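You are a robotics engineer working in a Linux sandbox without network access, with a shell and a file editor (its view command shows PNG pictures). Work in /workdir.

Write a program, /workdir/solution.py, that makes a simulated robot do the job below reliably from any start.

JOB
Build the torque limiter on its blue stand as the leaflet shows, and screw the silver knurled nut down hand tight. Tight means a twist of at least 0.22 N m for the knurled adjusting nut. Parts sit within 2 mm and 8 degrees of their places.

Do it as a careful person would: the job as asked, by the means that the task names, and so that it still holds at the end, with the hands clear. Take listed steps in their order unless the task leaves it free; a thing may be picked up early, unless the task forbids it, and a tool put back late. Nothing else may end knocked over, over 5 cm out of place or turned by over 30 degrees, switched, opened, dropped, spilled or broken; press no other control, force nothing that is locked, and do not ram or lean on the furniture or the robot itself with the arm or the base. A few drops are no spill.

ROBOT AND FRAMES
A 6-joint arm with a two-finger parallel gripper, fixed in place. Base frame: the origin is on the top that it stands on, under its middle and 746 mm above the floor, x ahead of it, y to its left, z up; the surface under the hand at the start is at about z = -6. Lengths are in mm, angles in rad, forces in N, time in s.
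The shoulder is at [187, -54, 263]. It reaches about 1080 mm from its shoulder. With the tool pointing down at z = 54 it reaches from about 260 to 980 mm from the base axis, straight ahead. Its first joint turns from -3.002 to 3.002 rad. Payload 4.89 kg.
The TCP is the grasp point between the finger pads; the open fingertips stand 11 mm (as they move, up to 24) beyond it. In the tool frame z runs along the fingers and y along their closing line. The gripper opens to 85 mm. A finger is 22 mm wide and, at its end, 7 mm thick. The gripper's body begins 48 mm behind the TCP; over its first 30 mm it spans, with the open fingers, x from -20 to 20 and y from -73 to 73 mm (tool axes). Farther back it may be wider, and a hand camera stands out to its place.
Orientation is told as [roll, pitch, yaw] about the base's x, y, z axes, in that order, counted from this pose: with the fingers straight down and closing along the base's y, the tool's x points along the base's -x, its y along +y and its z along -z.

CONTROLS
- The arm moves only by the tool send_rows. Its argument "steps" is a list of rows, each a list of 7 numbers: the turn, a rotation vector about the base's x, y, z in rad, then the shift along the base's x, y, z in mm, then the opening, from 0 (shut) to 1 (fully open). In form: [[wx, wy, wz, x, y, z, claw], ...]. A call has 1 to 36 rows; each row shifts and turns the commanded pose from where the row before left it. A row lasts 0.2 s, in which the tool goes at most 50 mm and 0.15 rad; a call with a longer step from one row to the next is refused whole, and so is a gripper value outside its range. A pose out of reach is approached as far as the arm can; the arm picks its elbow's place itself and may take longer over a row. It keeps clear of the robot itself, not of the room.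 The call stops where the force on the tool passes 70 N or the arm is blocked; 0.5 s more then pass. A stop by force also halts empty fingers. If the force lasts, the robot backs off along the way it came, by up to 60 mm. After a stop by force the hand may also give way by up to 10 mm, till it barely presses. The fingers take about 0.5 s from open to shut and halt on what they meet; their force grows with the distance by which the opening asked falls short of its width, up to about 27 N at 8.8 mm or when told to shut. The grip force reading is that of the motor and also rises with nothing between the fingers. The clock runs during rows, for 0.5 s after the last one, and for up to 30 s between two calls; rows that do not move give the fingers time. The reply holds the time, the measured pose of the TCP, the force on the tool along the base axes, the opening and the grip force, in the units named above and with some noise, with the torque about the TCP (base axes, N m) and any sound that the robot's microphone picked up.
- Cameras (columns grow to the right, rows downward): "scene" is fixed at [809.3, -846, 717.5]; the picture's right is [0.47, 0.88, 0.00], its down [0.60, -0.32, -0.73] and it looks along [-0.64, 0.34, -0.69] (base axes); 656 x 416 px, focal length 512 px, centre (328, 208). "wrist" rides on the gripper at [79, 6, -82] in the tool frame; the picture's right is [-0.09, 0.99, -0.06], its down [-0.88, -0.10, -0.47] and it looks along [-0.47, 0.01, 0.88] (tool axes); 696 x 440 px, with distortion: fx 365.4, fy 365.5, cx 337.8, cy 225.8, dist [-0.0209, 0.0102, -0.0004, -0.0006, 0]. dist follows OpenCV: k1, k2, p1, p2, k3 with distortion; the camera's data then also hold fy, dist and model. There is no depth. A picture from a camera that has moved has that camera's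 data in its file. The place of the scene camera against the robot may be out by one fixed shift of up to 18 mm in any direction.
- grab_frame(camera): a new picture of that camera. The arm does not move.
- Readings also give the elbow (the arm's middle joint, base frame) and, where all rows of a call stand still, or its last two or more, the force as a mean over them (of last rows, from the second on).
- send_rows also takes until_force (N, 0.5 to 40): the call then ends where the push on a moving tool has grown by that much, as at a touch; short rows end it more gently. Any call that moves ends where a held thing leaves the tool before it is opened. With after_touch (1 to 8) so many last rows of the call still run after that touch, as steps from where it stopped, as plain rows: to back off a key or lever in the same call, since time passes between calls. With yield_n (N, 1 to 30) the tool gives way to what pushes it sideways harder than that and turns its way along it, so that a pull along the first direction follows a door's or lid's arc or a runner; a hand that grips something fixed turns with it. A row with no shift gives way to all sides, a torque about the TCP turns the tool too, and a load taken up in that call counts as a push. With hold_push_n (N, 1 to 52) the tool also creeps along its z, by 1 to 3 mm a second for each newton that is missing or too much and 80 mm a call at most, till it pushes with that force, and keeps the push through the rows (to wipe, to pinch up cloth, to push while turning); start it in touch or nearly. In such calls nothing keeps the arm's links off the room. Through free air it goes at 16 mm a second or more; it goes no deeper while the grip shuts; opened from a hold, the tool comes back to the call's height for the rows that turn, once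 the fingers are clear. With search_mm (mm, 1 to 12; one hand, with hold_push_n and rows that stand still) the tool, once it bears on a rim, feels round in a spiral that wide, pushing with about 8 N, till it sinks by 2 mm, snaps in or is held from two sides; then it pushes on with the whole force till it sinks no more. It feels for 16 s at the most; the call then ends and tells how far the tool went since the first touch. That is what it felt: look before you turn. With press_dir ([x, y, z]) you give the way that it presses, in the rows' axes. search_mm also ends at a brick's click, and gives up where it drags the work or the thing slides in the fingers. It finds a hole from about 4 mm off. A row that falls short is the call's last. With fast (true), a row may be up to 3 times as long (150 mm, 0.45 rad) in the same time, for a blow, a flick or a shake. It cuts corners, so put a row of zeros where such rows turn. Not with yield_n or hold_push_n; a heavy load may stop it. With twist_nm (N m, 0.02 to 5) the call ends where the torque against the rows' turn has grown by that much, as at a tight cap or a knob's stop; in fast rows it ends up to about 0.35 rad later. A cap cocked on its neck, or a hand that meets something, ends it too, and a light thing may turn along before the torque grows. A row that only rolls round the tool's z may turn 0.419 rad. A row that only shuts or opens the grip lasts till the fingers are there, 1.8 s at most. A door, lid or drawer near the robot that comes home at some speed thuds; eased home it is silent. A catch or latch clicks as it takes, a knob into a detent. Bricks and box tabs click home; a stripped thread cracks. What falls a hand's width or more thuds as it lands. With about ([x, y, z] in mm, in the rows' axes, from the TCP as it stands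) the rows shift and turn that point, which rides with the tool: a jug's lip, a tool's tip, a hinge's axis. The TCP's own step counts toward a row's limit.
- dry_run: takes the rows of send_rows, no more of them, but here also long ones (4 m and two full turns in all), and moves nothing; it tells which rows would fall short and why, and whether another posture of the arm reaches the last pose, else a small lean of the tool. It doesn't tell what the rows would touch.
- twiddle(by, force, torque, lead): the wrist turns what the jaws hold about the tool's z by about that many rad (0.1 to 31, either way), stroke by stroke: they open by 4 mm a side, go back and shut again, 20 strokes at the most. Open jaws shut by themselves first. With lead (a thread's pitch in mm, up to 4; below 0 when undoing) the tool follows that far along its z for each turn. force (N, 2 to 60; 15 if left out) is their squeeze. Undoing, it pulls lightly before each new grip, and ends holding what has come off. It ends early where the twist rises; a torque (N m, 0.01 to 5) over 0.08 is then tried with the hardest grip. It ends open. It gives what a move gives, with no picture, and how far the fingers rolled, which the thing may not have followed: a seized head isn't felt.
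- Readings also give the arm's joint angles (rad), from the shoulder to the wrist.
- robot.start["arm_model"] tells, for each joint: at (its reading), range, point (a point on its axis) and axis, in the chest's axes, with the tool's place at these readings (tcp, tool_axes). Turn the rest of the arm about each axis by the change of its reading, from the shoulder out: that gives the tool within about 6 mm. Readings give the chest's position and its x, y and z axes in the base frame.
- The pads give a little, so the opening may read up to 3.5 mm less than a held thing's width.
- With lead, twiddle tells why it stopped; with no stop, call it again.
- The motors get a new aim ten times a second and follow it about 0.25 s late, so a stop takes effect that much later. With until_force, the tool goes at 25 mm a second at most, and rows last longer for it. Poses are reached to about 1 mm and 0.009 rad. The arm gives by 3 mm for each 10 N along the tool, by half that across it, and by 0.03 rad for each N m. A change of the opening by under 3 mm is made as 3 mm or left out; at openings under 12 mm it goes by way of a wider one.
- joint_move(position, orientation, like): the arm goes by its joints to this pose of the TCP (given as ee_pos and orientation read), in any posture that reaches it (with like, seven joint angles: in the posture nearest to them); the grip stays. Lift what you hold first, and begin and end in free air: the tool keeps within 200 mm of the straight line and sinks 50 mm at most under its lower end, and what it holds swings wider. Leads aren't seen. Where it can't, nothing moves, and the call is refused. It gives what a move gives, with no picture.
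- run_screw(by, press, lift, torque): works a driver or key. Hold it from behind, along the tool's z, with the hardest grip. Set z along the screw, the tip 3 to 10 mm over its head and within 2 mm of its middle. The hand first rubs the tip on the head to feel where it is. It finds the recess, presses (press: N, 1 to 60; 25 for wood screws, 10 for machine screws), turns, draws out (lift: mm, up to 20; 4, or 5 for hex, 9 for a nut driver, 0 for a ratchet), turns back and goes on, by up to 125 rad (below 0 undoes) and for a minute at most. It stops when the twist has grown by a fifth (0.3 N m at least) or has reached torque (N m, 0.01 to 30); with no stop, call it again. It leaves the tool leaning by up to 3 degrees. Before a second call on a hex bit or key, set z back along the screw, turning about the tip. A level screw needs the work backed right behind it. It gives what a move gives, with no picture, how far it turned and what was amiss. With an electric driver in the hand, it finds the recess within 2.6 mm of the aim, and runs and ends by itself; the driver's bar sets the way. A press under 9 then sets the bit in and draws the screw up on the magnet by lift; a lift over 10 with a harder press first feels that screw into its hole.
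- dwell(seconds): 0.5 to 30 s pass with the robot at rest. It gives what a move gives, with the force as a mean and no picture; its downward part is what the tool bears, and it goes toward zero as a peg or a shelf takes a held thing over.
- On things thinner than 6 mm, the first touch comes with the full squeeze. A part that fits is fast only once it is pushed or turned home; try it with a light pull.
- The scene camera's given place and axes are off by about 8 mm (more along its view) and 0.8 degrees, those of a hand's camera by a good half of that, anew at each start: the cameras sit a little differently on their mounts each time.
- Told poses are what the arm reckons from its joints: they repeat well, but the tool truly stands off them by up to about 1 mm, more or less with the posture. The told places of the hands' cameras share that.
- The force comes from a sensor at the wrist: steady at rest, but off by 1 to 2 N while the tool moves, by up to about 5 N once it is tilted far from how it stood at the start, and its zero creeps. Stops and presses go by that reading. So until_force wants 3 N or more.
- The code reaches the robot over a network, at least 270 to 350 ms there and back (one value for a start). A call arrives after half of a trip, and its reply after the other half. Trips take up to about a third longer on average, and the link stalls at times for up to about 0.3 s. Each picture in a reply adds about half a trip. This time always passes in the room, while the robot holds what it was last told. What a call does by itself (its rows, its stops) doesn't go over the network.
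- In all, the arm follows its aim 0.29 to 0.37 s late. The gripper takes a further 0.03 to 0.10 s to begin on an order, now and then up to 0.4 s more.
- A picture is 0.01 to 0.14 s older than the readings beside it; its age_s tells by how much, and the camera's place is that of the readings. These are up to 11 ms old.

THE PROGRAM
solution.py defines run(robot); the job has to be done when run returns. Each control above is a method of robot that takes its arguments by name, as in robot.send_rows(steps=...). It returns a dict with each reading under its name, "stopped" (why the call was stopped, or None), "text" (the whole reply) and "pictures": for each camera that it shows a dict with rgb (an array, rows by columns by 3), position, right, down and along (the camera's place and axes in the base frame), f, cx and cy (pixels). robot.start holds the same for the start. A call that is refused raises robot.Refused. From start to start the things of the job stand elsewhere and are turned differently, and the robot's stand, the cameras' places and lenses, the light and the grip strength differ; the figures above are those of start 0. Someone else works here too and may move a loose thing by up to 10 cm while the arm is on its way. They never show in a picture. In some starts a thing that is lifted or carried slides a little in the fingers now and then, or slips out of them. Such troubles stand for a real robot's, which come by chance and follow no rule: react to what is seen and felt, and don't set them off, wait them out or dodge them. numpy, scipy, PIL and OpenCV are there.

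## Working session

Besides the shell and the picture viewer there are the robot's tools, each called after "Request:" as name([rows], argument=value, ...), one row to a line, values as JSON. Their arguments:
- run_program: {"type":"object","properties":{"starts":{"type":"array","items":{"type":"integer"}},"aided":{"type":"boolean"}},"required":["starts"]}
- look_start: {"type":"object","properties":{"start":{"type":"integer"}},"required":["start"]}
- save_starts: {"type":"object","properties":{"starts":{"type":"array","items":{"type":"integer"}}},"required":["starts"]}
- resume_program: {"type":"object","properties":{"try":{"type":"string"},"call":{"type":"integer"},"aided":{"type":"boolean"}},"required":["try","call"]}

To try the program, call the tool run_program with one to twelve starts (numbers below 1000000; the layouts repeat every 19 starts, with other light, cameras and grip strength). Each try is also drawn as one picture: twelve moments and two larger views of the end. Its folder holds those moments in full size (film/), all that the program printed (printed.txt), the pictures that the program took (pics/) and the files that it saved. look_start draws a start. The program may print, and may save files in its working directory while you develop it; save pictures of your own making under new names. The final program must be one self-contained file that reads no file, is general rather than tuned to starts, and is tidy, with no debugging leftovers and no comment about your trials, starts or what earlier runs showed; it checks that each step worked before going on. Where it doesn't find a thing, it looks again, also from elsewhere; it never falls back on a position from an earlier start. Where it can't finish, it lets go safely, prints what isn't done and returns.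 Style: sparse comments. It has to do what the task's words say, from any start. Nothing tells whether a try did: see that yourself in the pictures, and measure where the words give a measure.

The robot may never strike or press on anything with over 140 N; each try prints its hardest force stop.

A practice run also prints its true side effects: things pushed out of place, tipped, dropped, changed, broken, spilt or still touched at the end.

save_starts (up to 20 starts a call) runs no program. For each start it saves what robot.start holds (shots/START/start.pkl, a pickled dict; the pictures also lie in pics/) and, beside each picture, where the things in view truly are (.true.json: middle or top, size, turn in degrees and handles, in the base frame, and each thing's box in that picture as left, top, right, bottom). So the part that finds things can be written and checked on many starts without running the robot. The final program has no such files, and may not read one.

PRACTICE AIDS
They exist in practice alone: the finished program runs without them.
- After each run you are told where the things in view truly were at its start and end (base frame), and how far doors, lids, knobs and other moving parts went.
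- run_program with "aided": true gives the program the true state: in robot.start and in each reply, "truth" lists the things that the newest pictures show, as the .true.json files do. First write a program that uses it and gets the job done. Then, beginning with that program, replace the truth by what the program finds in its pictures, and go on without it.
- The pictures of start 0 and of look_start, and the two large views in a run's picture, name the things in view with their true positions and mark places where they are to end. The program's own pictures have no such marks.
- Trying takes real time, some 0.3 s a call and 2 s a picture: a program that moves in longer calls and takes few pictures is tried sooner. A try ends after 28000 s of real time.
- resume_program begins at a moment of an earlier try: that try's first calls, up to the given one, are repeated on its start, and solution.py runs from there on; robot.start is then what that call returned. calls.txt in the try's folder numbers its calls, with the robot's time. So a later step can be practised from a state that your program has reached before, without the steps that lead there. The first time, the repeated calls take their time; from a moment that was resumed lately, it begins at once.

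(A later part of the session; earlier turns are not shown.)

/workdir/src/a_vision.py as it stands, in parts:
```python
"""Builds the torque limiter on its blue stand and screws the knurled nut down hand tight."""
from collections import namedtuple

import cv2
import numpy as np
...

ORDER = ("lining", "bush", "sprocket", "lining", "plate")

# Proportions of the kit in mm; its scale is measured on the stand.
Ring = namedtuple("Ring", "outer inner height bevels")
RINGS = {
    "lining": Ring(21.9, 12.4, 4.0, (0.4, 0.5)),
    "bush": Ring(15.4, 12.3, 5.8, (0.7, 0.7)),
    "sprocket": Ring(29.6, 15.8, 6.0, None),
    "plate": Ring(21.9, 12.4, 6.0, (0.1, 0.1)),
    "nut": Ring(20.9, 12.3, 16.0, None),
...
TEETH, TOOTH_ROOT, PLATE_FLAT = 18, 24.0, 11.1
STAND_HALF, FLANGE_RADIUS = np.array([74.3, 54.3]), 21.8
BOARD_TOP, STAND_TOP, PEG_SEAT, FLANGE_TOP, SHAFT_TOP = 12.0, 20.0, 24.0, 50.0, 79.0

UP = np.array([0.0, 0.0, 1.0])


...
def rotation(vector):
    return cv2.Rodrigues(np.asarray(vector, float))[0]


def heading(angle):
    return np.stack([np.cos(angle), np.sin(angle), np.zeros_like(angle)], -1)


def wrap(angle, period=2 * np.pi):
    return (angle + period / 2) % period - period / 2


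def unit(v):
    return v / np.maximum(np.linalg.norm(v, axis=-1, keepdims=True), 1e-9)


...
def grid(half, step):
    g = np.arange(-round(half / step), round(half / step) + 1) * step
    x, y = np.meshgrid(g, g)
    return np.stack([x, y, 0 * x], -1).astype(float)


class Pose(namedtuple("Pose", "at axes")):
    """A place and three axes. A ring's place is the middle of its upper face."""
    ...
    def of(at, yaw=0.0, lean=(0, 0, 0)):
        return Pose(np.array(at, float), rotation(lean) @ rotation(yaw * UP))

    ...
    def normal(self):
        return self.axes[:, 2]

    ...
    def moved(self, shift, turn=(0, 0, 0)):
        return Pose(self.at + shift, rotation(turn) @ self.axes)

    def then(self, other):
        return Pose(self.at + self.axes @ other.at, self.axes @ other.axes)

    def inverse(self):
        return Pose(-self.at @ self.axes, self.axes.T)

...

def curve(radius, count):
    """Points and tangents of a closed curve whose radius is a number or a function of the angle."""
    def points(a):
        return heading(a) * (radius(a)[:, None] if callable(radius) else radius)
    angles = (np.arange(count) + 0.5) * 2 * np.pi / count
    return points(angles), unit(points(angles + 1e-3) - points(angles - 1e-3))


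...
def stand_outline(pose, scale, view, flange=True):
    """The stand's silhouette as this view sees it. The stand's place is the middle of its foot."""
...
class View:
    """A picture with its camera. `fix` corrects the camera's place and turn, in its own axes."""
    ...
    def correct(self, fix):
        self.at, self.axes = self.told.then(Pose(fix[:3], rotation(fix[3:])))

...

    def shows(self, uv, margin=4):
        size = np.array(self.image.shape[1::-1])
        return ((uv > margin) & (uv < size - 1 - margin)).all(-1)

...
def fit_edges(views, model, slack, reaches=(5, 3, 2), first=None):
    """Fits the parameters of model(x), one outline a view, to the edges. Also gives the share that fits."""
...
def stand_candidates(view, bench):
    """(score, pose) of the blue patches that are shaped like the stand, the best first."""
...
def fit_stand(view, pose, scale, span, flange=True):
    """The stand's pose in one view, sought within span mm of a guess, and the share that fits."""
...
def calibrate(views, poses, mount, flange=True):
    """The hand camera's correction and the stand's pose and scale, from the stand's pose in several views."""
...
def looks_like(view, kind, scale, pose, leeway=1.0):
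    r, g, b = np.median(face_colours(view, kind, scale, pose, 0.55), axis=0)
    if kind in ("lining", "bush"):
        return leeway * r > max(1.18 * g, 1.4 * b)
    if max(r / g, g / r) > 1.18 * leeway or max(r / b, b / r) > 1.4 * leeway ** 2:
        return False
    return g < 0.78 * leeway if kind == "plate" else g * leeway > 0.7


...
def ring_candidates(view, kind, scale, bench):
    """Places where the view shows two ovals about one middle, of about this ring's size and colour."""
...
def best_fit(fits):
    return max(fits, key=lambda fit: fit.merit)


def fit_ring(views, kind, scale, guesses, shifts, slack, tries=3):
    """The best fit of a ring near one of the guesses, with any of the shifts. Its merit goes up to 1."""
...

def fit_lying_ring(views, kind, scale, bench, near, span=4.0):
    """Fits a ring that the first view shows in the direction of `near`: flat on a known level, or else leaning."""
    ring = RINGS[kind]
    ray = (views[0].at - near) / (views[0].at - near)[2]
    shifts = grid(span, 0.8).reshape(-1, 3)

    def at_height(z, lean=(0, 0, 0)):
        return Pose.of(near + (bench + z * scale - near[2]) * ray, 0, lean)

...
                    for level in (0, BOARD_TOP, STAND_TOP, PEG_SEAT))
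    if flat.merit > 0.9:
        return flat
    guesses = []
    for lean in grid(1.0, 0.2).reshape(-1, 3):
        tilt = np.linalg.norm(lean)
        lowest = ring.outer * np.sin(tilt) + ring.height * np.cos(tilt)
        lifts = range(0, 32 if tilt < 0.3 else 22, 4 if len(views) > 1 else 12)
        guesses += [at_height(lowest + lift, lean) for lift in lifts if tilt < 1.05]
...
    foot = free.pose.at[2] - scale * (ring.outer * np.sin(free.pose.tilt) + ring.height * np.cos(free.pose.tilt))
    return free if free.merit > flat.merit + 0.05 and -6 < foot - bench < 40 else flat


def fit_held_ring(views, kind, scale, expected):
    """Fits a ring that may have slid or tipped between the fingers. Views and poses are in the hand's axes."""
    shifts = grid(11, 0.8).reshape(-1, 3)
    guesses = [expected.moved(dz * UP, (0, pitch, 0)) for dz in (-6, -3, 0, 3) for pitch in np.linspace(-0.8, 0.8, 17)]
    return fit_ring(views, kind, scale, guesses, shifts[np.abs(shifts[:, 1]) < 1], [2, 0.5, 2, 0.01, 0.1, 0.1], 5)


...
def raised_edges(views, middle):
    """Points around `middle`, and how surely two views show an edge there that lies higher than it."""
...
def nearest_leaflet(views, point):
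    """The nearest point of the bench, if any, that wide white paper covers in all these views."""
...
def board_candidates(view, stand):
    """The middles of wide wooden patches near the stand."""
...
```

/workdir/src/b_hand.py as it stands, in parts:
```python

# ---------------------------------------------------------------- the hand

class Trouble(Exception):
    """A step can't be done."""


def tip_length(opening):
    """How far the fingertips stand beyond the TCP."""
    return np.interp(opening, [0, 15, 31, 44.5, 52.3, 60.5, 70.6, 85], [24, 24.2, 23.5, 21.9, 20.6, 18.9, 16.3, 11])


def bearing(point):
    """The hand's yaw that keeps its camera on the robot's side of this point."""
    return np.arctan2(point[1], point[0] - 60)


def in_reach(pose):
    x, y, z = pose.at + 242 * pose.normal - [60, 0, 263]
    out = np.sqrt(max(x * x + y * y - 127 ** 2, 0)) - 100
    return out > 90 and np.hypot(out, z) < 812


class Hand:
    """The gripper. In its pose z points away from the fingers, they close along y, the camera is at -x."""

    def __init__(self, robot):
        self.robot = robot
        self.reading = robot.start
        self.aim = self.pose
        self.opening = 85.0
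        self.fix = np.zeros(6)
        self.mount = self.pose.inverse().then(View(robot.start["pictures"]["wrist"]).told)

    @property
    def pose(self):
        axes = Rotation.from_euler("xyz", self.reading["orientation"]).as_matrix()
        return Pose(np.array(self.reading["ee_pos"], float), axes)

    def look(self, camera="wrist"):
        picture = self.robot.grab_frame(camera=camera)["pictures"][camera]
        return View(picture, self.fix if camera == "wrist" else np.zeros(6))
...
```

View /workdir/dev/m.png

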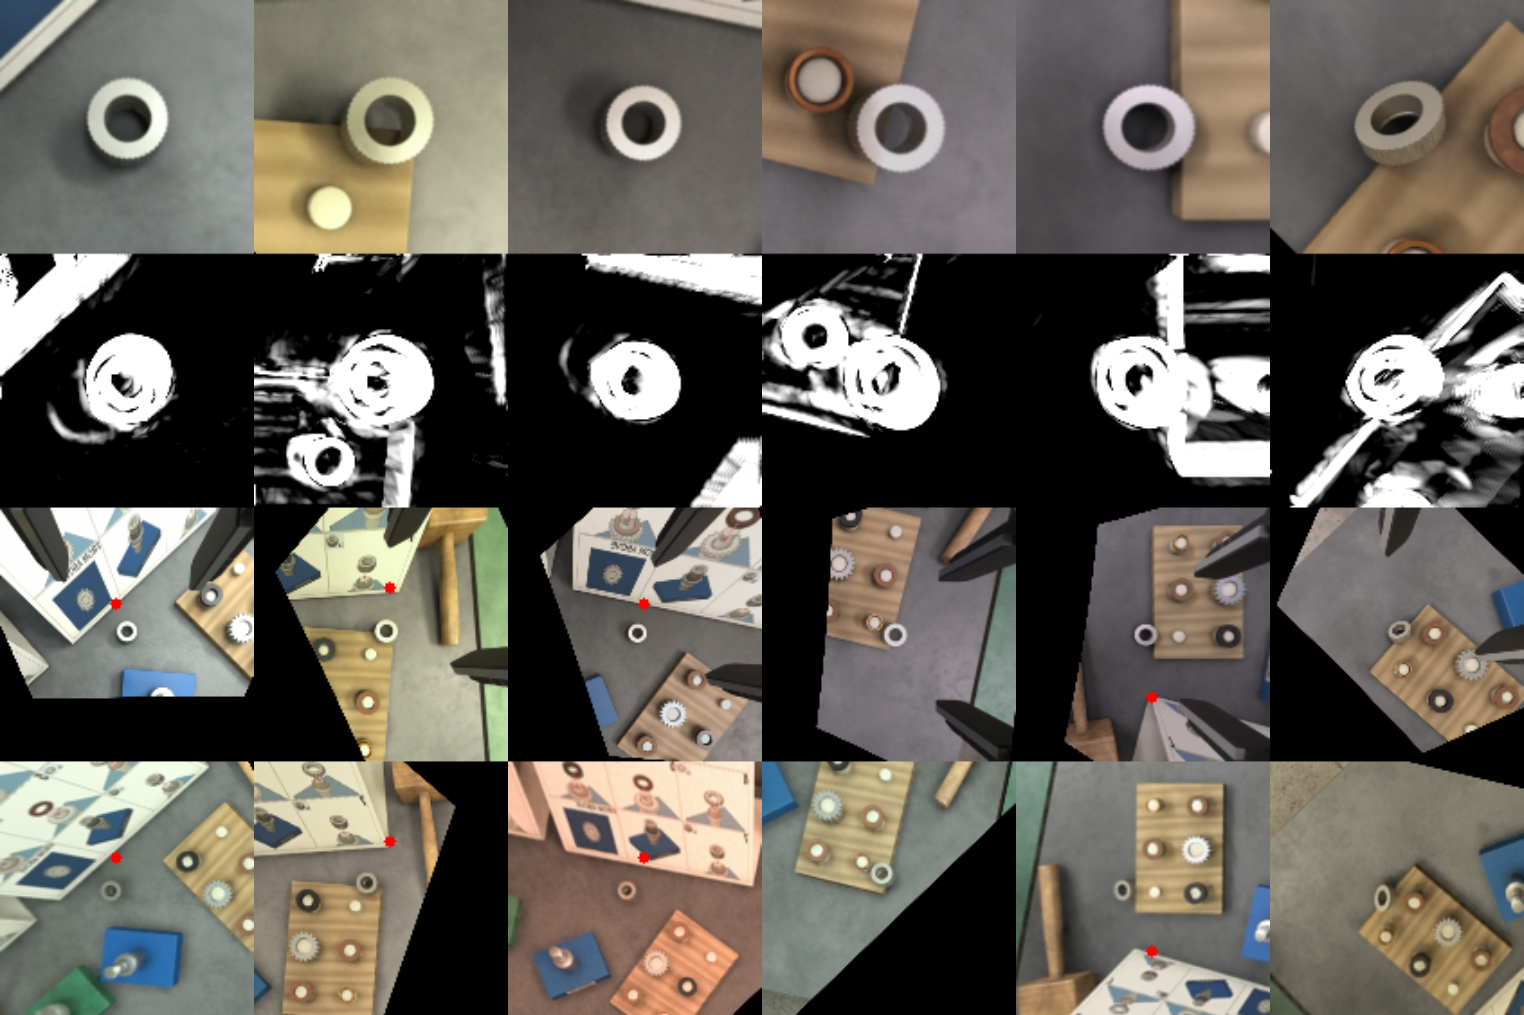

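```bash
cd /workdir && python3 - <<'EOF'
p='src/a_vision.py'; s=open(p).read()
old=s[s.index('def fit_lying_ring'):s.index('def fit_held_ring')]
new='''def fit_lying_ring(views, kind, scale, stand, near):
    """Fits a ring that the first view shows in the direction of `near`: flat on a known level, or else leaning."""
    ring, bench = RINGS[kind], stand.at[2]
    shifts = grid(4, 0.8).reshape(-1, 3)

    def at_height(z, lean=(0, 0, 0)):
        return Pose.of(views[0].along_ray(near, bench + z * scale), 0, lean)

    def depth(tilt):
        return ring.outer * np.sin(tilt) + ring.height * np.cos(tilt)

    on_stand = (np.abs((at_height(STAND_TOP).at - stand.at) @ stand.axes)[:2] < STAND_HALF * scale + 5).all()
    flat = best_fit(fit_ring(views, kind, scale, [at_height(level + ring.height)], shifts, [3, 3, 0.01, 0, 0, 0.1])
                    for level in ((0, STAND_TOP) if on_stand else (0, BOARD_TOP, PEG_SEAT)))
    if flat.merit > 0.9:
        return flat
    guesses = []
    for lean in grid(1.0, 0.2).reshape(-1, 3):
        tilt = np.linalg.norm(lean)
        lifts = range(0, 32 if tilt < 0.3 else 22, 4 if len(views) > 1 else 12)
        guesses += [at_height(depth(tilt) + lift, lean) for lift in lifts if tilt < 1.05]
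    free = fit_ring(views, kind, scale, guesses, shifts, [3, 3, 1, 0.1, 0.1, 0.1])
    rests = -6 < free.pose.at[2] - scale * depth(free.pose.tilt) - bench < 40
    differs = free.pose.tilt > 0.12 or np.linalg.norm(free.pose.at - flat.pose.at) > 4
    return free if rests and differs and free.merit > flat.merit + 0.05 else flat


'''
s=s.replace(old,new)
s=s.replace('''    def shows(self, uv, margin=4):''','''    def along_ray(self, point, z):
        """The point at height z that is seen in the same direction."""
        return point + (self.at - point) * (z - point[2]) / (self.at - point)[2]

    def shows(self, uv, margin=4):''')
s=s.replace('return g < 0.78 * leeway if kind == "plate"','return g < 0.9 * leeway if kind == "plate"')
open(p,'w').write(s)

p='src/b_hand.py'; s=open(p).read()
s='''

# ---------------------------------------------------------------- the hand

class Setback(Exception):
    """A step went wrong and may be tried again."""


class Trouble(Exception):
    """A step can't be done."""


def tip_length(opening):
    """How far the fingertips stand beyond the TCP."""
    return np.interp(opening, [0, 15, 31, 44.5, 52.3, 60.5, 70.6, 85], [24, 24.2, 23.5, 21.9, 20.6, 18.9, 16.3, 11])


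def bearing(point):
    """The hand's yaw that keeps its camera on the robot's side of this point."""
    return np.arctan2(point[1], point[0] - 60)


def reachable(pose):
    """The pose, drawn in or out as far as the arm's reach demands."""
    x, y, z = pose.at + 242 * pose.normal - [60, 0, 263]
    radius, longest = np.hypot(x, y), np.hypot(np.sqrt(812 ** 2 - z * z) + 100, 127)
    return pose.moved((np.clip(radius, 235, longest) - radius) * unit(np.array([x, y, 0])))


class Hand:
    """The gripper. In its pose z points away from the fingers, they close along y, the camera is at -x."""

    def __init__(self, robot):
        self.robot = robot
        self.reading = robot.start
        self.aim = self.pose
        self.opening = 85.0
        self.fix = np.zeros(6)
        self.mount = self.pose.inverse().then(self.look().told)

    @property
    def pose(self):
        axes = Rotation.from_euler("xyz", self.reading["orientation"]).as_matrix()
        return Pose(np.array(self.reading["ee_pos"], float), axes)

    @property
    def tips(self):
        return self.pose.at - tip_length(self.reading["opening"]) * self.pose.normal

    @property
    def force(self):
        return np.array(self.reading["ft_force"], float)

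    def look(self, camera="wrist"):
        picture = self.robot.grab_frame(camera=camera)["pictures"][camera]
        return View(picture, self.fix if camera == "wrist" else np.zeros(6))

    def own_view(self, view):
        """The same picture with its camera in the hand's axes."""
        own = copy(view)
        own.told = self.mount
        own.correct(self.fix)
        return own

    def send(self, steps, **limits):
        rows = [[*map(float, step), float(np.clip(self.opening / 85, 0, 1))] for step in steps]
        for i in range(0, len(rows), 36):
            self.reading = self.robot.send_rows(steps=rows[i:i + 36], **limits)
            if self.reading["stopped"]:
                break
        stopped = self.reading["stopped"]
        if stopped and (not limits or "left the tool" in stopped):
            self.aim = self.pose
            raise Setback(stopped)
        return stopped

    def follow(self, path, rest=0, **limits):
        """Runs through the poses, one a row. Tells whether a limit stopped it."""
        path = [self.aim, *path]
        steps = [np.r_[turn_between(a, b), b.at - a.at] for a, b in zip(path, path[1:])]
        stopped = self.send(steps + [np.zeros(6)] * rest, **limits)
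        pose, self.aim = self.pose, path[-1]
        if stopped:
            way = unit(path[-1].at - path[0].at)
            nearest = min(path, key=lambda p: np.linalg.norm(np.r_[p.at - pose.at, 50 * turn_between(p, pose)]))
            self.aim = nearest.moved((pose.at - nearest.at) @ way * way)
        miss, twist = pose.at - self.aim.at, turn_between(self.aim, pose)
        if np.linalg.norm(miss) > 4 or np.linalg.norm(twist) > 0.04:
            self.aim = pose
        elif not limits:
            self.aim = self.aim.moved(0.3 * miss, 0.3 * twist)
        return bool(stopped)

    def move(self, goal, step=35.0, rest=0, **limits):
        """Goes straight to a pose, at step mm a row, without winding up the wrist."""
        start = self.aim
        yaw, end_yaw = (bearing(p.at) + wrap(p.yaw - bearing(p.at)) for p in (start, goal))
        shift, turn, tilt = goal.at - start.at, end_yaw - yaw, goal.lean - start.lean
        count = int(max(np.linalg.norm(shift) / step, (abs(turn) + np.linalg.norm(tilt)) / 0.14)) + 1
        shares = np.arange(1, count + 1) / count
        return self.follow([Pose.of(start.at + k * shift, yaw + k * turn, start.lean + k * tilt) for k in shares],
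                           rest, **limits)

    def travel(self, goal, height):
        """Goes to a pose by way of this height at least, in an arc round the robot."""
        start, end = (reachable(p.moved(max(height - p.at[2], 0) * UP)) for p in (self.aim, goal))
        stops = [start, end, reachable(goal)]
        sweep = bearing(end.at) - bearing(start.at)
        if abs(sweep) > 1.0:
            angle = bearing(start.at) + sweep / 2
            stops.insert(1, Pose.of(550 * heading(angle) + max(start.at[2], end.at[2]) * UP, angle))
        for stop in stops:
            if np.linalg.norm(stop.at - self.aim.at) > 2 or stop is stops[-1]:
                self.move(stop, rest=int(stop is stops[-1]))

    def settle(self, goal):
        """Takes out the small sideways error that a move leaves."""
        for _ in range(4):
            miss = (goal.at - self.pose.at) * [1, 1, 0]
            if np.linalg.norm(miss) < 0.4:
                return
            self.move(self.aim.moved(0.7 * miss), until_force=20)

    def lower(self, depth, step=1.0, force=5):
        """Goes down until it touches. Tells whether it did."""
        return self.move(self.aim.moved(-depth * UP), step, until_force=force)

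    def feel(self, lowest, press=2.0):
        """The height of what lies under the fingertips, read while they press on it; `lowest` if there is nothing."""
        if self.lower(self.tips[2] - lowest, 1.5, 4):
            self.move(self.aim.moved(-press * UP), 1.0, rest=2, until_force=30)
        return self.tips[2]

    def grip(self, opening):
        self.opening = min(opening, 85)
        self.send([np.zeros(6)] * 3)
        return self.reading["opening"]

    def twiddle(self, **arguments):
        self.reading = self.robot.twiddle(**arguments)
        self.aim, self.opening = self.pose, self.reading["opening"]
        return self.reading["stopped"] or ""
'''
open(p,'w').write(s)
p='src/a_vision.py'; s=open(p).read()
s=s.replace("from collections import namedtuple\n","from collections import namedtuple\nfrom copy import copy\n")
s=s.replace('''def curve(radius, count):''','''def turn_between(a, b):
    return Rotation.from_matrix(b.axes @ a.axes.T).as_rotvec()


def curve(radius, count):''')
s=s.replace('''ORDER = ("lining", "bush", "sprocket", "lining", "plate")

''','')
s=s.replace('''
UP = np.array''','''
# The leaflet's order, with the height at which each part comes to rest.
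STACK = (("lining", 50.0), ("bush", 54.0), ("sprocket", 54.0), ("lining", 60.0), ("plate", 64.0), ("nut", 70.0))
THREAD_PITCH, NUT_TORQUE = 1.5, 0.35

UP = np.array''',1)
open(p,'w').write(s)
EOF
cat > src/c_job.py <<'EOF'


# ---------------------------------------------------------------- the job

Sighting = namedtuple("Sighting", "pose views paper")

# Corners of the camera, the knuckles and the wrist in the hand's axes.
HULL = np.array([[-110, 45, 70], [-110, -45, 70], [-115, 0, 110], [20, 75, 48], [20, -75, 48], [-20, 75, 48],
                 [-20, -75, 48], [55, 0, 130], [60, 0, 240], [-60, 0, 240], [0, 60, 240], [0, -60, 240]], float)


class Job:
    def __init__(self, robot):
        self.hand = Hand(robot)
        self.scene = self.hand.look("scene")
        self.stand, self.scale = Pose.of(self.hand.pose.at * [1, 1, 0] - 5 * UP), 1.0
        self.lost_at = []
        self.blocked_yaws = []

    def on_hub(self, level):
        return self.stand.at + level * self.scale * UP

    def size(self, kind):
        return 2 * RINGS[kind].outer * self.scale, RINGS[kind].height * self.scale

    @property
    def carry_height(self):
        return self.on_hub(105)[2] + 30

    # ---- looking

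    def viewpoint(self, target, height, turn=0.0, aside=0.0):
        """The upright pose at this height from which the camera sees the target clear of the fingers."""
        camera = self.hand.mount
        slant = np.arctan2(camera.normal[0], -camera.normal[2]) - 0.17
        drop = height - target[2]
        ahead = camera.at[0] + (drop + camera.at[2]) * np.tan(slant)
        return Pose.of(target, bearing(target) + turn).then(Pose.of([-ahead, aside - camera.at[1], drop]))

    def survey(self, target, turn=0.0, aside=0.0):
        """A picture from above everything that stands on the bench."""
        height = self.stand.at[2] + 315
        self.hand.opening = 85
        self.hand.travel(self.viewpoint(target, height, turn, aside), height)
        return self.hand.look()

    def spot_stand(self, hover):
        """Searches for the stand. Gives a picture, taken by hover(place), and the stand's pose in it."""
        self.scene = self.hand.look("scene")
        places = [pose.at for _, pose in stand_candidates(self.scene, self.stand.at[2])]
        angles = np.clip(bearing(self.stand.at) + np.array([0, 0.7, -0.7, 1.4, -1.4]), -2.4, 2.4)
        places += [radius * heading(angle) for angle in angles for radius in (500, 800)]
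        for place in places:
            view = hover(place)
            for score, pose in stand_candidates(view, self.stand.at[2])[:1]:
                if np.linalg.norm(pose.at - place) > 80:
                    view = hover(pose.at)
                    score, pose = next(iter(stand_candidates(view, self.stand.at[2])), (0, pose))
                if score > 0.62:
                    return view, fit_stand(view, pose, self.scale, 14)[0]
        raise Trouble("the blue stand wasn't found")

    def measure_stand(self):
        """Measures the stand and the hand camera against each other, then the height by touch."""
        hand = self.hand
        view, guess = self.spot_stand(self.survey)
        views, yaw = [view], bearing(guess.at)
        for turn, height, ahead in ((0, 215, -20), (1.9, 128, 35), (0, 128, 15), (-1.9, 128, 35)):
            hand.move(reachable(Pose.of(guess.at, yaw + turn).then(Pose.of([ahead, 0, 0]))._replace(
                at=(guess.at + ahead * heading(yaw + turn)) * [1, 1, 0] + (self.stand.at[2] + height) * UP)), rest=1)
            views.append(hand.look())
        guess = guess._replace(at=views[0].along_ray(guess.at, self.stand.at[2]))
        fix, stand, scale, share = calibrate(views, [fit_stand(v, guess, 1.0, 14)[0] for v in views], hand.mount)
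        if share < 0.8:
            raise Setback("the pictures of the stand don't agree")
        top = stand.at + SHAFT_TOP * scale * UP
        hand.opening = 0
        hand.move(Pose.of(top + 42 * UP, yaw), rest=1)
        rise = hand.feel(top[2] - 16) - top[2]
        hand.move(Pose.of(top + 50 * UP, yaw))
        if abs(rise) > 14:
            raise Setback("the shaft wasn't felt where it was seen")
        hand.fix = fix + np.r_[rise * UP @ hand.mount.axes, 0, 0, 0]
        self.stand, self.scale = stand.moved(rise * UP), scale

    def stand_in(self, view, guess):
        """The stand's pose near a guess, by the outline of its foot, and the share that fits."""
        outline = guess.inverse().place(stand_outline(guess, self.scale, view, flange=False))
        x, share = fit_edges([view], lambda x: [guess.moved(x * [1, 1, 0], x * UP).place(outline)], [3, 3, 0.05])
        return guess.moved(x * [1, 1, 0], x * UP), share

    def check_stand(self):
        """Looks at the stand from close by and follows it if it has moved. Gives the picture."""
        def hover(place, height=self.stand.at[2] + 315):
            self.hand.travel(self.viewpoint(place + 50 * UP, height), height)
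            return self.hand.look()

        guess = self.stand
        for _ in range(3):
            view = hover(guess.at, self.carry_height)
            seen, share = self.stand_in(view, guess)
            if share > 0.55:
                if np.linalg.norm(seen.at - self.stand.at) > 1.0 or abs(wrap(seen.yaw - self.stand.yaw)) > 0.02:
                    self.stand = seen
                return view
            view, guess = self.spot_stand(hover)
            guess = self.stand_in(view, guess._replace(at=view.along_ray(guess.at, self.stand.at[2])))[0]
        raise Trouble("the stand can't be made out")

    # ---- finding a part

    def crowding(self, pose, target, paper):
        """How deep the hand would reach into the bench, the hub or the leaflet, which leans back, in mm."""
        points = pose.at + HULL @ pose.axes.T
        height = points[:, 2] - self.stand.at[2]
        from_hub = np.linalg.norm((points - self.stand.at)[:, :2], axis=1)
        depths = [35 - height, np.minimum(45 - from_hub, (SHAFT_TOP + 8) * self.scale - height)]
        if paper is not None:
            depths.append((points - paper) @ unit((paper - target) * [1, 1, 0]) + 25 - 0.4 * height)
        return max(np.max(depths), 0) + np.linalg.norm(reachable(pose).at - pose.at)

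    def inspect(self, kind, view, guess):
        """Confirms from a second place that a ring lies on the bench there, then measures it from close by."""
        hand = self.hand
        side = 1 if np.cross(heading(bearing(guess.at)), view.at - guess.at)[2] < 0 else -1
        second = self.survey(guess.at, aside=75 * side)
        merit, pose = fit_lying_ring([view, second], kind, self.scale, self.stand, guess.at)
        if merit < 0.5:
            return None
        paper = nearest_leaflet([second, self.scene], pose.at * [1, 1, 0] + self.stand.at * UP)
        height = max(pose.at[2] + 85, self.carry_height)
        choices = [self.viewpoint(pose.at, height, turn, -30 * side) for turn in (0, 0.8, -0.8, 1.6, -1.6, 2.4, -2.4)]

        def cost(choice):
            sight = np.linspace(pose.at, choice.then(hand.mount).at, 30)[:12]
            hidden = max(50 - np.linalg.norm((sight - self.stand.at)[:, :2], axis=1).min(), 0)
            return self.crowding(choice, pose.at, paper) + hidden + 8 * abs(wrap(choice.yaw - bearing(pose.at)))

        hand.travel(min(choices, key=cost), hand.aim.at[2])
        views = [hand.look(), second]
        merit, pose = fit_lying_ring(views, kind, self.scale, self.stand, pose.at)
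        return Sighting(pose, views, paper) if merit > 0.62 else None

    def find(self, kind):
        self.scene = self.hand.look("scene")
        boards = board_candidates(self.scene, self.stand)
        likely = self.lost_at + boards[:1] + [self.stand.at]
        around = [self.stand.at + 300 * heading(angle) for angle in np.arange(6) * np.pi / 3]
        looks = [(place, turn) for turn in (0, 1.0, -1.0, 2.6) for place in likely]
        for place, turn in looks + [(place, 0) for place in boards[1:] + around if np.linalg.norm(place) > 350]:
            view = self.survey(place, turn)
            stack = self.on_hub(60)
            loose = [pose for pose in ring_candidates(view, kind, self.scale, self.stand.at[2])
                     if np.linalg.norm(view.along_ray(pose.at, stack[2]) - stack) > 18]
            fits = [fit_lying_ring([view], kind, self.scale, self.stand, pose.at) for pose in loose]
            for merit, pose in sorted(fits, key=lambda fit: -fit.merit)[:2]:
                sighting = merit > 0.55 and self.inspect(kind, view, pose)
                if sighting:
                    return sighting
        raise Trouble(f"the {kind} wasn't found")

    # ---- picking it up

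    def plan_grasp(self, kind, sighting):
        ring, (width, height) = sighting.pose, self.size(kind)
        middle = ring.at - height / 2 * ring.normal
        on_peg = ring.tilt < 0.01 and abs(ring.at[2] - height - self.on_hub(PEG_SEAT)[2]) < 1
        overhangs = on_peg and kind != "bush"
        depth = min(height + (2.5 if overhangs else -0.4), 12) - height / 2
        yaws = bearing(ring.at) + np.arange(-8, 9) * 2 * np.pi / TEETH
        if ring.tilt > 0.15:
            downhill = np.arctan2(ring.normal[1], ring.normal[0])
            yaws = downhill + np.array([0, 0.35, -0.35, np.pi, np.pi + 0.35, np.pi - 0.35])
        if kind == "sprocket":
            yaws += wrap(ring.yaw - yaws, 2 * np.pi / TEETH)
        points, raised = raised_edges(sighting.views, middle - depth * UP)

        def cost(grasp):
            x, y, _ = np.abs((points - middle) @ rotation(grasp.yaw * UP)).T
            under_fingers = (x < 14) & (np.abs(y - width / 2 - 11) < 7)
            turn = abs(wrap(grasp.yaw - bearing(ring.at)))
            failed = sum(abs(wrap(grasp.yaw - yaw, np.pi)) < 0.3 for yaw in self.blocked_yaws)
            return (self.crowding(grasp, ring.at, sighting.paper) + 30 * raised[under_fingers].mean() + 15 * failed
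                    + 4 * turn + 100 * (turn > 2.85) + 60 * abs(grasp.axes[:, 1] @ ring.normal))

        back = Pose.of((tip_length(width) - depth) * UP)
        return min((Pose.of(middle, yaw, ring.lean / 2).then(back) for yaw in yaws), key=cost)

    def close_on(self, kind):
        width, _ = self.size(kind)
        self.hand.grip(width - 14)
        self.check_hold(kind)

    def check_hold(self, kind):
        if not -4 < self.hand.reading["opening"] - self.size(kind)[0] < 2.5:
            raise Setback(f"the {kind} isn't between the fingers")

    def pick(self, kind):
        """Finds the part and lifts it. Gives its pose in the hand."""
        hand = self.hand
        sighting = self.find(kind)
        grasp = self.plan_grasp(kind, sighting)
        hand.opening = self.size(kind)[0] + 11
        hand.travel(grasp.moved(70 * grasp.normal), self.carry_height)
        near = grasp.moved(22 * grasp.normal)
        if not hand.move(near, 5, until_force=8):
            hand.settle(near)
            hand.move(hand.aim.moved((grasp.at - hand.pose.at) @ grasp.normal * grasp.normal), 2, until_force=5)
        self.blocked_yaws.append(grasp.yaw)
        if (hand.pose.at - grasp.at) @ grasp.normal > max(2.0, 0.35 * self.size(kind)[1]):
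            raise Setback(f"something is in the way beside the {kind}")
        self.close_on(kind)
        self.blocked_yaws = []
        held = hand.pose.inverse().then(sighting.pose)
        if kind == "plate":
            # It may sit tight on its peg: twisting frees it without lifting the board.
            hand.follow([hand.aim.moved(0.25 * k * UP, 0.17 * np.sin(k * np.pi / 4) * UP) for k in range(1, 33)])
        hand.move(hand.aim.moved(14 * UP), 3)
        self.check_hold(kind)
        return Pose.of(held.at * [1, 0, 1], held.yaw, held.lean * [0, 1, 0])

    # ---- putting it on

    def carry(self, kind, held):
        """Brings the part above the shaft and looks how it sits in the fingers now."""
        hand = self.hand
        views = [self.check_stand()]
        self.check_hold(kind)
        hand.move(Pose.of([*self.stand.at[:2], self.carry_height], bearing(self.stand.at) + 0.3), rest=1)
        views.append(hand.look())
        merit, seen = fit_held_ring([hand.own_view(view) for view in views], kind, self.scale, held)
        return seen if merit > 0.5 else held

    def put_on(self, kind, seat, held):
        hand, (width, height) = self.hand, self.size(kind)
        yaw = bearing(self.stand.at) + held.yaw
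        if kind == "plate":
            yaw += wrap(self.stand.yaw - yaw, np.pi)
        above = Pose.of(self.on_hub(SHAFT_TOP) + (height + 4) * UP, yaw).then(held.inverse())
        hand.move(above.moved(10 * UP))
        hand.move(above, 3, until_force=8)
        hand.settle(above)

        def left():
            return hand.pose.then(held).at[2] - height - self.on_hub(seat)[2]

        hand.lower(left() + 1)
        self.check_hold(kind)
        hand.grip(width + 10)
        return left()

    def excess(self, kind, seat, highest):
        """Presses on the part on both sides of the shaft. Tells how far it stands above its place."""
        hand = self.hand
        top = self.on_hub(seat + RINGS[kind].height)
        gap = (38 if kind == "sprocket" else 27.5) * self.scale
        above = Pose.of(top + (highest + 4 + tip_length(gap)) * UP, hand.aim.yaw)
        hand.travel(above, above.at[2])
        hand.grip(gap)
        hand.settle(above)
        return hand.feel(top[2] - 3.5) - top[2]

    def screw_down(self, seat, left):
        hand, (width, height) = self.hand, self.size("nut")
        top = self.on_hub(seat) + (height + left) * UP
        grasp = Pose.of(top + (tip_length(width) - 0.65 * height) * UP, bearing(top))
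        hand.move(grasp, until_force=15)
        hand.settle(grasp)
        for _ in range(4):
            if "twist" in hand.twiddle(by=16, force=20, torque=NUT_TORQUE, lead=THREAD_PITCH * self.scale):
                break
        hand.grip(width + 12)

    def add(self, kind, seat):
        """Puts one part in its place and makes sure that it is there."""
        self.lost_at = []
        for _ in range(6):
            try:
                left = self.put_on(kind, seat, self.carry(kind, self.pick(kind)))
                if kind == "nut":
                    self.screw_down(seat, left)
                if abs(self.excess(kind, seat, max(left, 0))) < 1.6:
                    return
                raise Trouble("not seated")
            except Setback as setback:
                print(f"{kind}: {setback}")
                self.lost_at = [self.hand.tips * [1, 1, 0] + self.stand.at * UP]
                self.hand.grip(self.size(kind)[0] + 11)
        raise Trouble(f"the {kind} couldn't be put in place")

    def withdraw(self):
        hand = self.hand
        hand.move(reachable(hand.aim.moved(max(self.carry_height + 60 - hand.aim.at[2], 0) * UP)))


def run(robot):
    job = Job(robot)
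    try:
        job.measure_stand()
        for kind, seat in STACK:
            job.add(kind, seat)
        print("The torque limiter is built and its nut is tight.")
    except (Setback, Trouble) as trouble:
        print("Not done:", trouble)
    job.withdraw()
EOF
cat > dev/wrap.py <<'EOF'


# ======== dev logging
import pickle, time, traceback, functools
np.set_printoptions(precision=2, suppress=True, linewidth=220)
_LOG = open('log.txt', 'w'); _S = dict(n=0, job=None, calls=0, ctx='')
def log(*a): print(*a, file=_LOG, flush=True)
def fm(x):
    if isinstance(x, Pose): return 'P(%s y%.1f l%s)' % (x.at.round(1), np.degrees(x.yaw), np.degrees(x.lean[:2]).round(1))
    if isinstance(x, View): return 'V%s' % getattr(x, 'num', '')
    if isinstance(x, (tuple, list)): return '[' + ', '.join(map(fm, x[:6])) + ']'
    if isinstance(x, (float, np.floating)): return '%.2f' % x
    if isinstance(x, (Job, Hand)) or callable(x): return ''
    return str(x)
def traced(f, name, enter=False):
    @functools.wraps(f)
    def g(*a, **k):
        if enter:
            log('>', name, *[fm(x) for x in a], '#%d' % _S['calls']); old = _S['ctx']; _S['ctx'] = name + ''.join(x for x in a if isinstance(x, str))
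        try: r = f(*a, **k)
        except (Setback, Trouble) as e:
            log('!', name, repr(e)); raise
        finally:
            if enter: _S['ctx'] = old
        if r is not None or not enter: log('<', name, *([] if enter else [fm(x) for x in a[:2]]), '=', fm(r))
        if name in ('fit_held_ring',):
            pickle.dump(dict(views=[v.num for v in a[0]], kind=a[1], scale=a[2], held=tuple(a[3]), seen=tuple(r.pose), merit=r.merit), open('held%03d.pk' % _S['n'], 'wb'))
        return r
    return g
for _n in [n for n in vars(Job) if callable(vars(Job)[n]) and n not in ('__init__', 'on_hub', 'size', 'viewpoint', 'crowding', 'check_hold', 'survey', 'on_bench', 'from_hub')]: setattr(Job, _n, traced(getattr(Job, _n), _n, True))
for _n in ('fit_lying_ring', 'fit_held_ring', 'calibrate', 'stand_candidates', 'nearest_leaflet'): globals()[_n] = traced(globals()[_n], _n)
class Spy:
    def __init__(s, r): s.r = r; s.start = r.start; s.Refused = r.Refused
    def __getattr__(s, n):
        def f(**k):
            if 'HOOK' in globals(): HOOK(s.r, n, k)
            r = getattr(s.r, n)(**k); _S['calls'] += 1
            if n == 'grab_frame': _S['pic'] = r['pictures'][k['camera']]; _S['truth'] = r.get('truth')
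            elif 'ee_pos' in r:
                d = np.sum(k['steps'], 0)[3:6].round(1) if 'steps' in k else ''
                log('     .', _S['calls'], n[:4], d, {a: round(b, 2) if isinstance(b, float) else b for a, b in k.items() if a != 'steps'} or '', 't', r['t'], r['ee_pos'], r['orientation'], 'F', r['ft_force'], r['wrist_torque'], 'o', r['opening'], (r['stopped'] or '')[:70], r.get('fingers rolled', ''), *[l for l in r['text'].split('\n') if 'sound' in l or 'heard' in l])
            return r
        return f
_look = Hand.look
def look(self, camera='wrist'):
    v = _look(self, camera); v.num = _S['n']; _S['n'] += 1; j = _S['job']
    pickle.dump(dict(pic=_S['pic'], truth=_S['truth'], last={k: x for k, x in self.reading.items() if k != 'pictures'}, fix=self.fix if camera == 'wrist' else np.zeros(6), mount=tuple(getattr(self, 'mount', ())), stand=tuple(getattr(j, 'stand', ())), scale=getattr(j, 'scale', 1)), open('%03d_%s.pkl' % (v.num, _S['ctx'] if camera == 'wrist' else 'scene'), 'wb'))
    return v
Hand.look = look
_init = Job.__init__
def init(self, robot): _S['job'] = self; _init(self, robot)
Job.__init__ = init
_run = run
def run(robot):
    t0 = time.time()
    try: _run(Spy(robot))
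    except Exception: log(traceback.format_exc()); print(traceback.format_exc()[-600:])
    log('real time', time.time() - t0)
EOF
cat > dev/build.sh <<'EOF'
#!/bin/bash
cd /workdir; cat src/*.py dev/wrap.py "$@" > solution.py; python3 -m py_compile solution.py && wc -l src/*.py | tail -1
EOF
chmod +x dev/build.sh
python3 - <<'EOF'
p='/workdir/src/c_job.py'; s=open(p).read()
old=s[s.index("        views, yaw = [view], bearing(guess.at)"):s.index("        fix, stand, scale, share = calibrate")]
new='''        views, yaw = [view], bearing(guess.at)
        for turn, height, ahead in ((0, 215, -20), (1.9, 128, 35), (0, 128, 15), (-1.9, 128, 35)):
            hand.move(reachable(Pose.of(guess.at, yaw + turn).then(Pose.of([ahead, 0, height]))), rest=1)
            views.append(hand.look())
'''
s=s.replace(old,new)
s=s.replace('''                    return view, fit_stand(view, pose, self.scale, 14)[0]
''','''                    pose, _ = fit_stand(view, pose, self.scale, 14)
                    return view, Pose(view.along_ray(pose.at, self.stand.at[2]), pose.axes)
''')
s=s.replace('''            view, guess = self.spot_stand(hover)
            guess = self.stand_in(view, guess._replace(at=view.along_ray(guess.at, self.stand.at[2])))[0]
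''','''            guess, _ = self.stand_in(*self.spot_stand(hover))
''')
open(p,'w').write(s)
EOF
dev/build.sh; df -h /workdir | tail -1
```

```text
  938 total
/dev/vda        252G  1.9G   80G   3% /
```

Request:
run_program(starts=[0,17], aided=true)

```text
start 0: the program ran to its end; ended at 545 s after 252 calls; force stops 0; side effects: none; picture: runs/008_start0/film.png
truly, at the start (base frame, mm): limiter stand middle [174.0, -526.0, 34.0], turned -176.0 degrees; friction lining middle [406.0, -602.0, 20.0], turned -40.0 degrees; bronze centre bush middle [471.0, -666.0, 21.0], turned -32.0 degrees; plate sprocket middle [343.0, -666.0, 21.0], turned -45.0 degrees; friction lining middle [406.0, -730.0, 20.0], turned 155.0 degrees; pressure plate middle [279.0, -733.0, 21.0], turned -32.0 degrees; knurled adjusting nut middle [110.0, -666.0, 2.0], turned 91.0 degrees; coupling stand middle [24.0, -415.0, 43.0], turned 138.0 degrees; upper coupling hub middle [-92.0, -307.0, 24.0], turned 138.0 degrees; coupling leaflet middle [-284.0, -528.0, 128.0], turned 139.0 degrees; new spider middle [-34.0, -243.0, 14.0], turned 138.0 degrees; scrap tray middle [-208.0, -366.0, 7.0], turned 138.0 degrees; parts board middle [-97.0, -244.0, 4.0], turned 138.0 degrees; cracked spider middle [-101.0, -172.0, 14.0], turned 138.0 degrees; limiter leaflet middle [82.0, -859.0, 128.0], turned 137.0 degrees
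truly, at the end (base frame, mm): limiter stand middle [174.0, -526.0, 34.0], turned -176.0 degrees; plate sprocket middle [174.0, -526.0, 51.0], turned -78.0 degrees; friction lining middle [174.0, -527.0, 56.0], turned 142.0 degrees; pressure plate middle [174.0, -526.0, 61.0], turned 5.0 degrees; knurled adjusting nut middle [174.0, -526.0, 72.0], turned 120.0 degrees; coupling stand middle [24.0, -415.0, 43.0], turned 138.0 degrees; parts board middle [374.0, -698.0, 7.0], turned 135.0 degrees; limiter leaflet middle [82.0, -859.0, 128.0], turned 137.0 degrees; upper coupling hub middle [-92.0, -307.0, 24.0], turned 138.0 degrees; new spider middle [-34.0, -243.0, 14.0], turned 138.0 degrees; parts board middle [-97.0, -244.0, 4.0], turned 138.0 degrees
The torque limiter is built and its nut is tight.

start 17: the program ran to its end; ended at 552 s after 254 calls; force stops 0; side effects: none; picture: runs/008_start17/film.png
truly, at the start (base frame, mm): limiter stand middle [909.0, 52.0, 32.0], turned -142.0 degrees; friction lining middle [714.0, -95.0, 20.0], turned 178.0 degrees; bronze centre bush middle [630.0, -102.0, 21.0], turned 8.0 degrees; plate sprocket middle [706.0, -10.0, 21.0], turned -170.0 degrees; friction lining middle [698.0, 71.0, 20.0], turned -173.0 degrees; pressure plate middle [623.0, -18.0, 21.0], turned -132.0 degrees; knurled adjusting nut middle [708.0, -173.0, 3.0], turned -111.0 degrees; parts board middle [664.0, -14.0, 8.0], turned 5.0 degrees
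truly, at the end (base frame, mm): limiter stand middle [908.0, 52.0, 32.0], turned -142.0 degrees; plate sprocket middle [909.0, 52.0, 48.0], turned -176.0 degrees; friction lining middle [909.0, 52.0, 53.0], turned -176.0 degrees; pressure plate middle [909.0, 52.0, 58.0], turned -141.0 degrees; knurled adjusting nut middle [908.0, 52.0, 68.0], turned 97.0 degrees; coupling stand middle [1096.0, 78.0, 45.0], turned 14.0 degrees; parts board middle [664.0, -8.0, 8.0], turned 13.0 degrees; limiter leaflet middle [702.0, 276.0, 126.0], turned 13.0 degrees; upper coupling hub middle [1249.0, 116.0, 27.0], turned 14.0 degrees; coupling leaflet middle [1147.0, 388.0, 126.0], turned 14.0 degrees; parts board middle [1306.0, 84.0, 6.0], turned 14.0 degrees; scrap tray middle [1266.0, 244.0, 9.0], turned 14.0 degrees
The torque limiter is built and its nut is tight.
```

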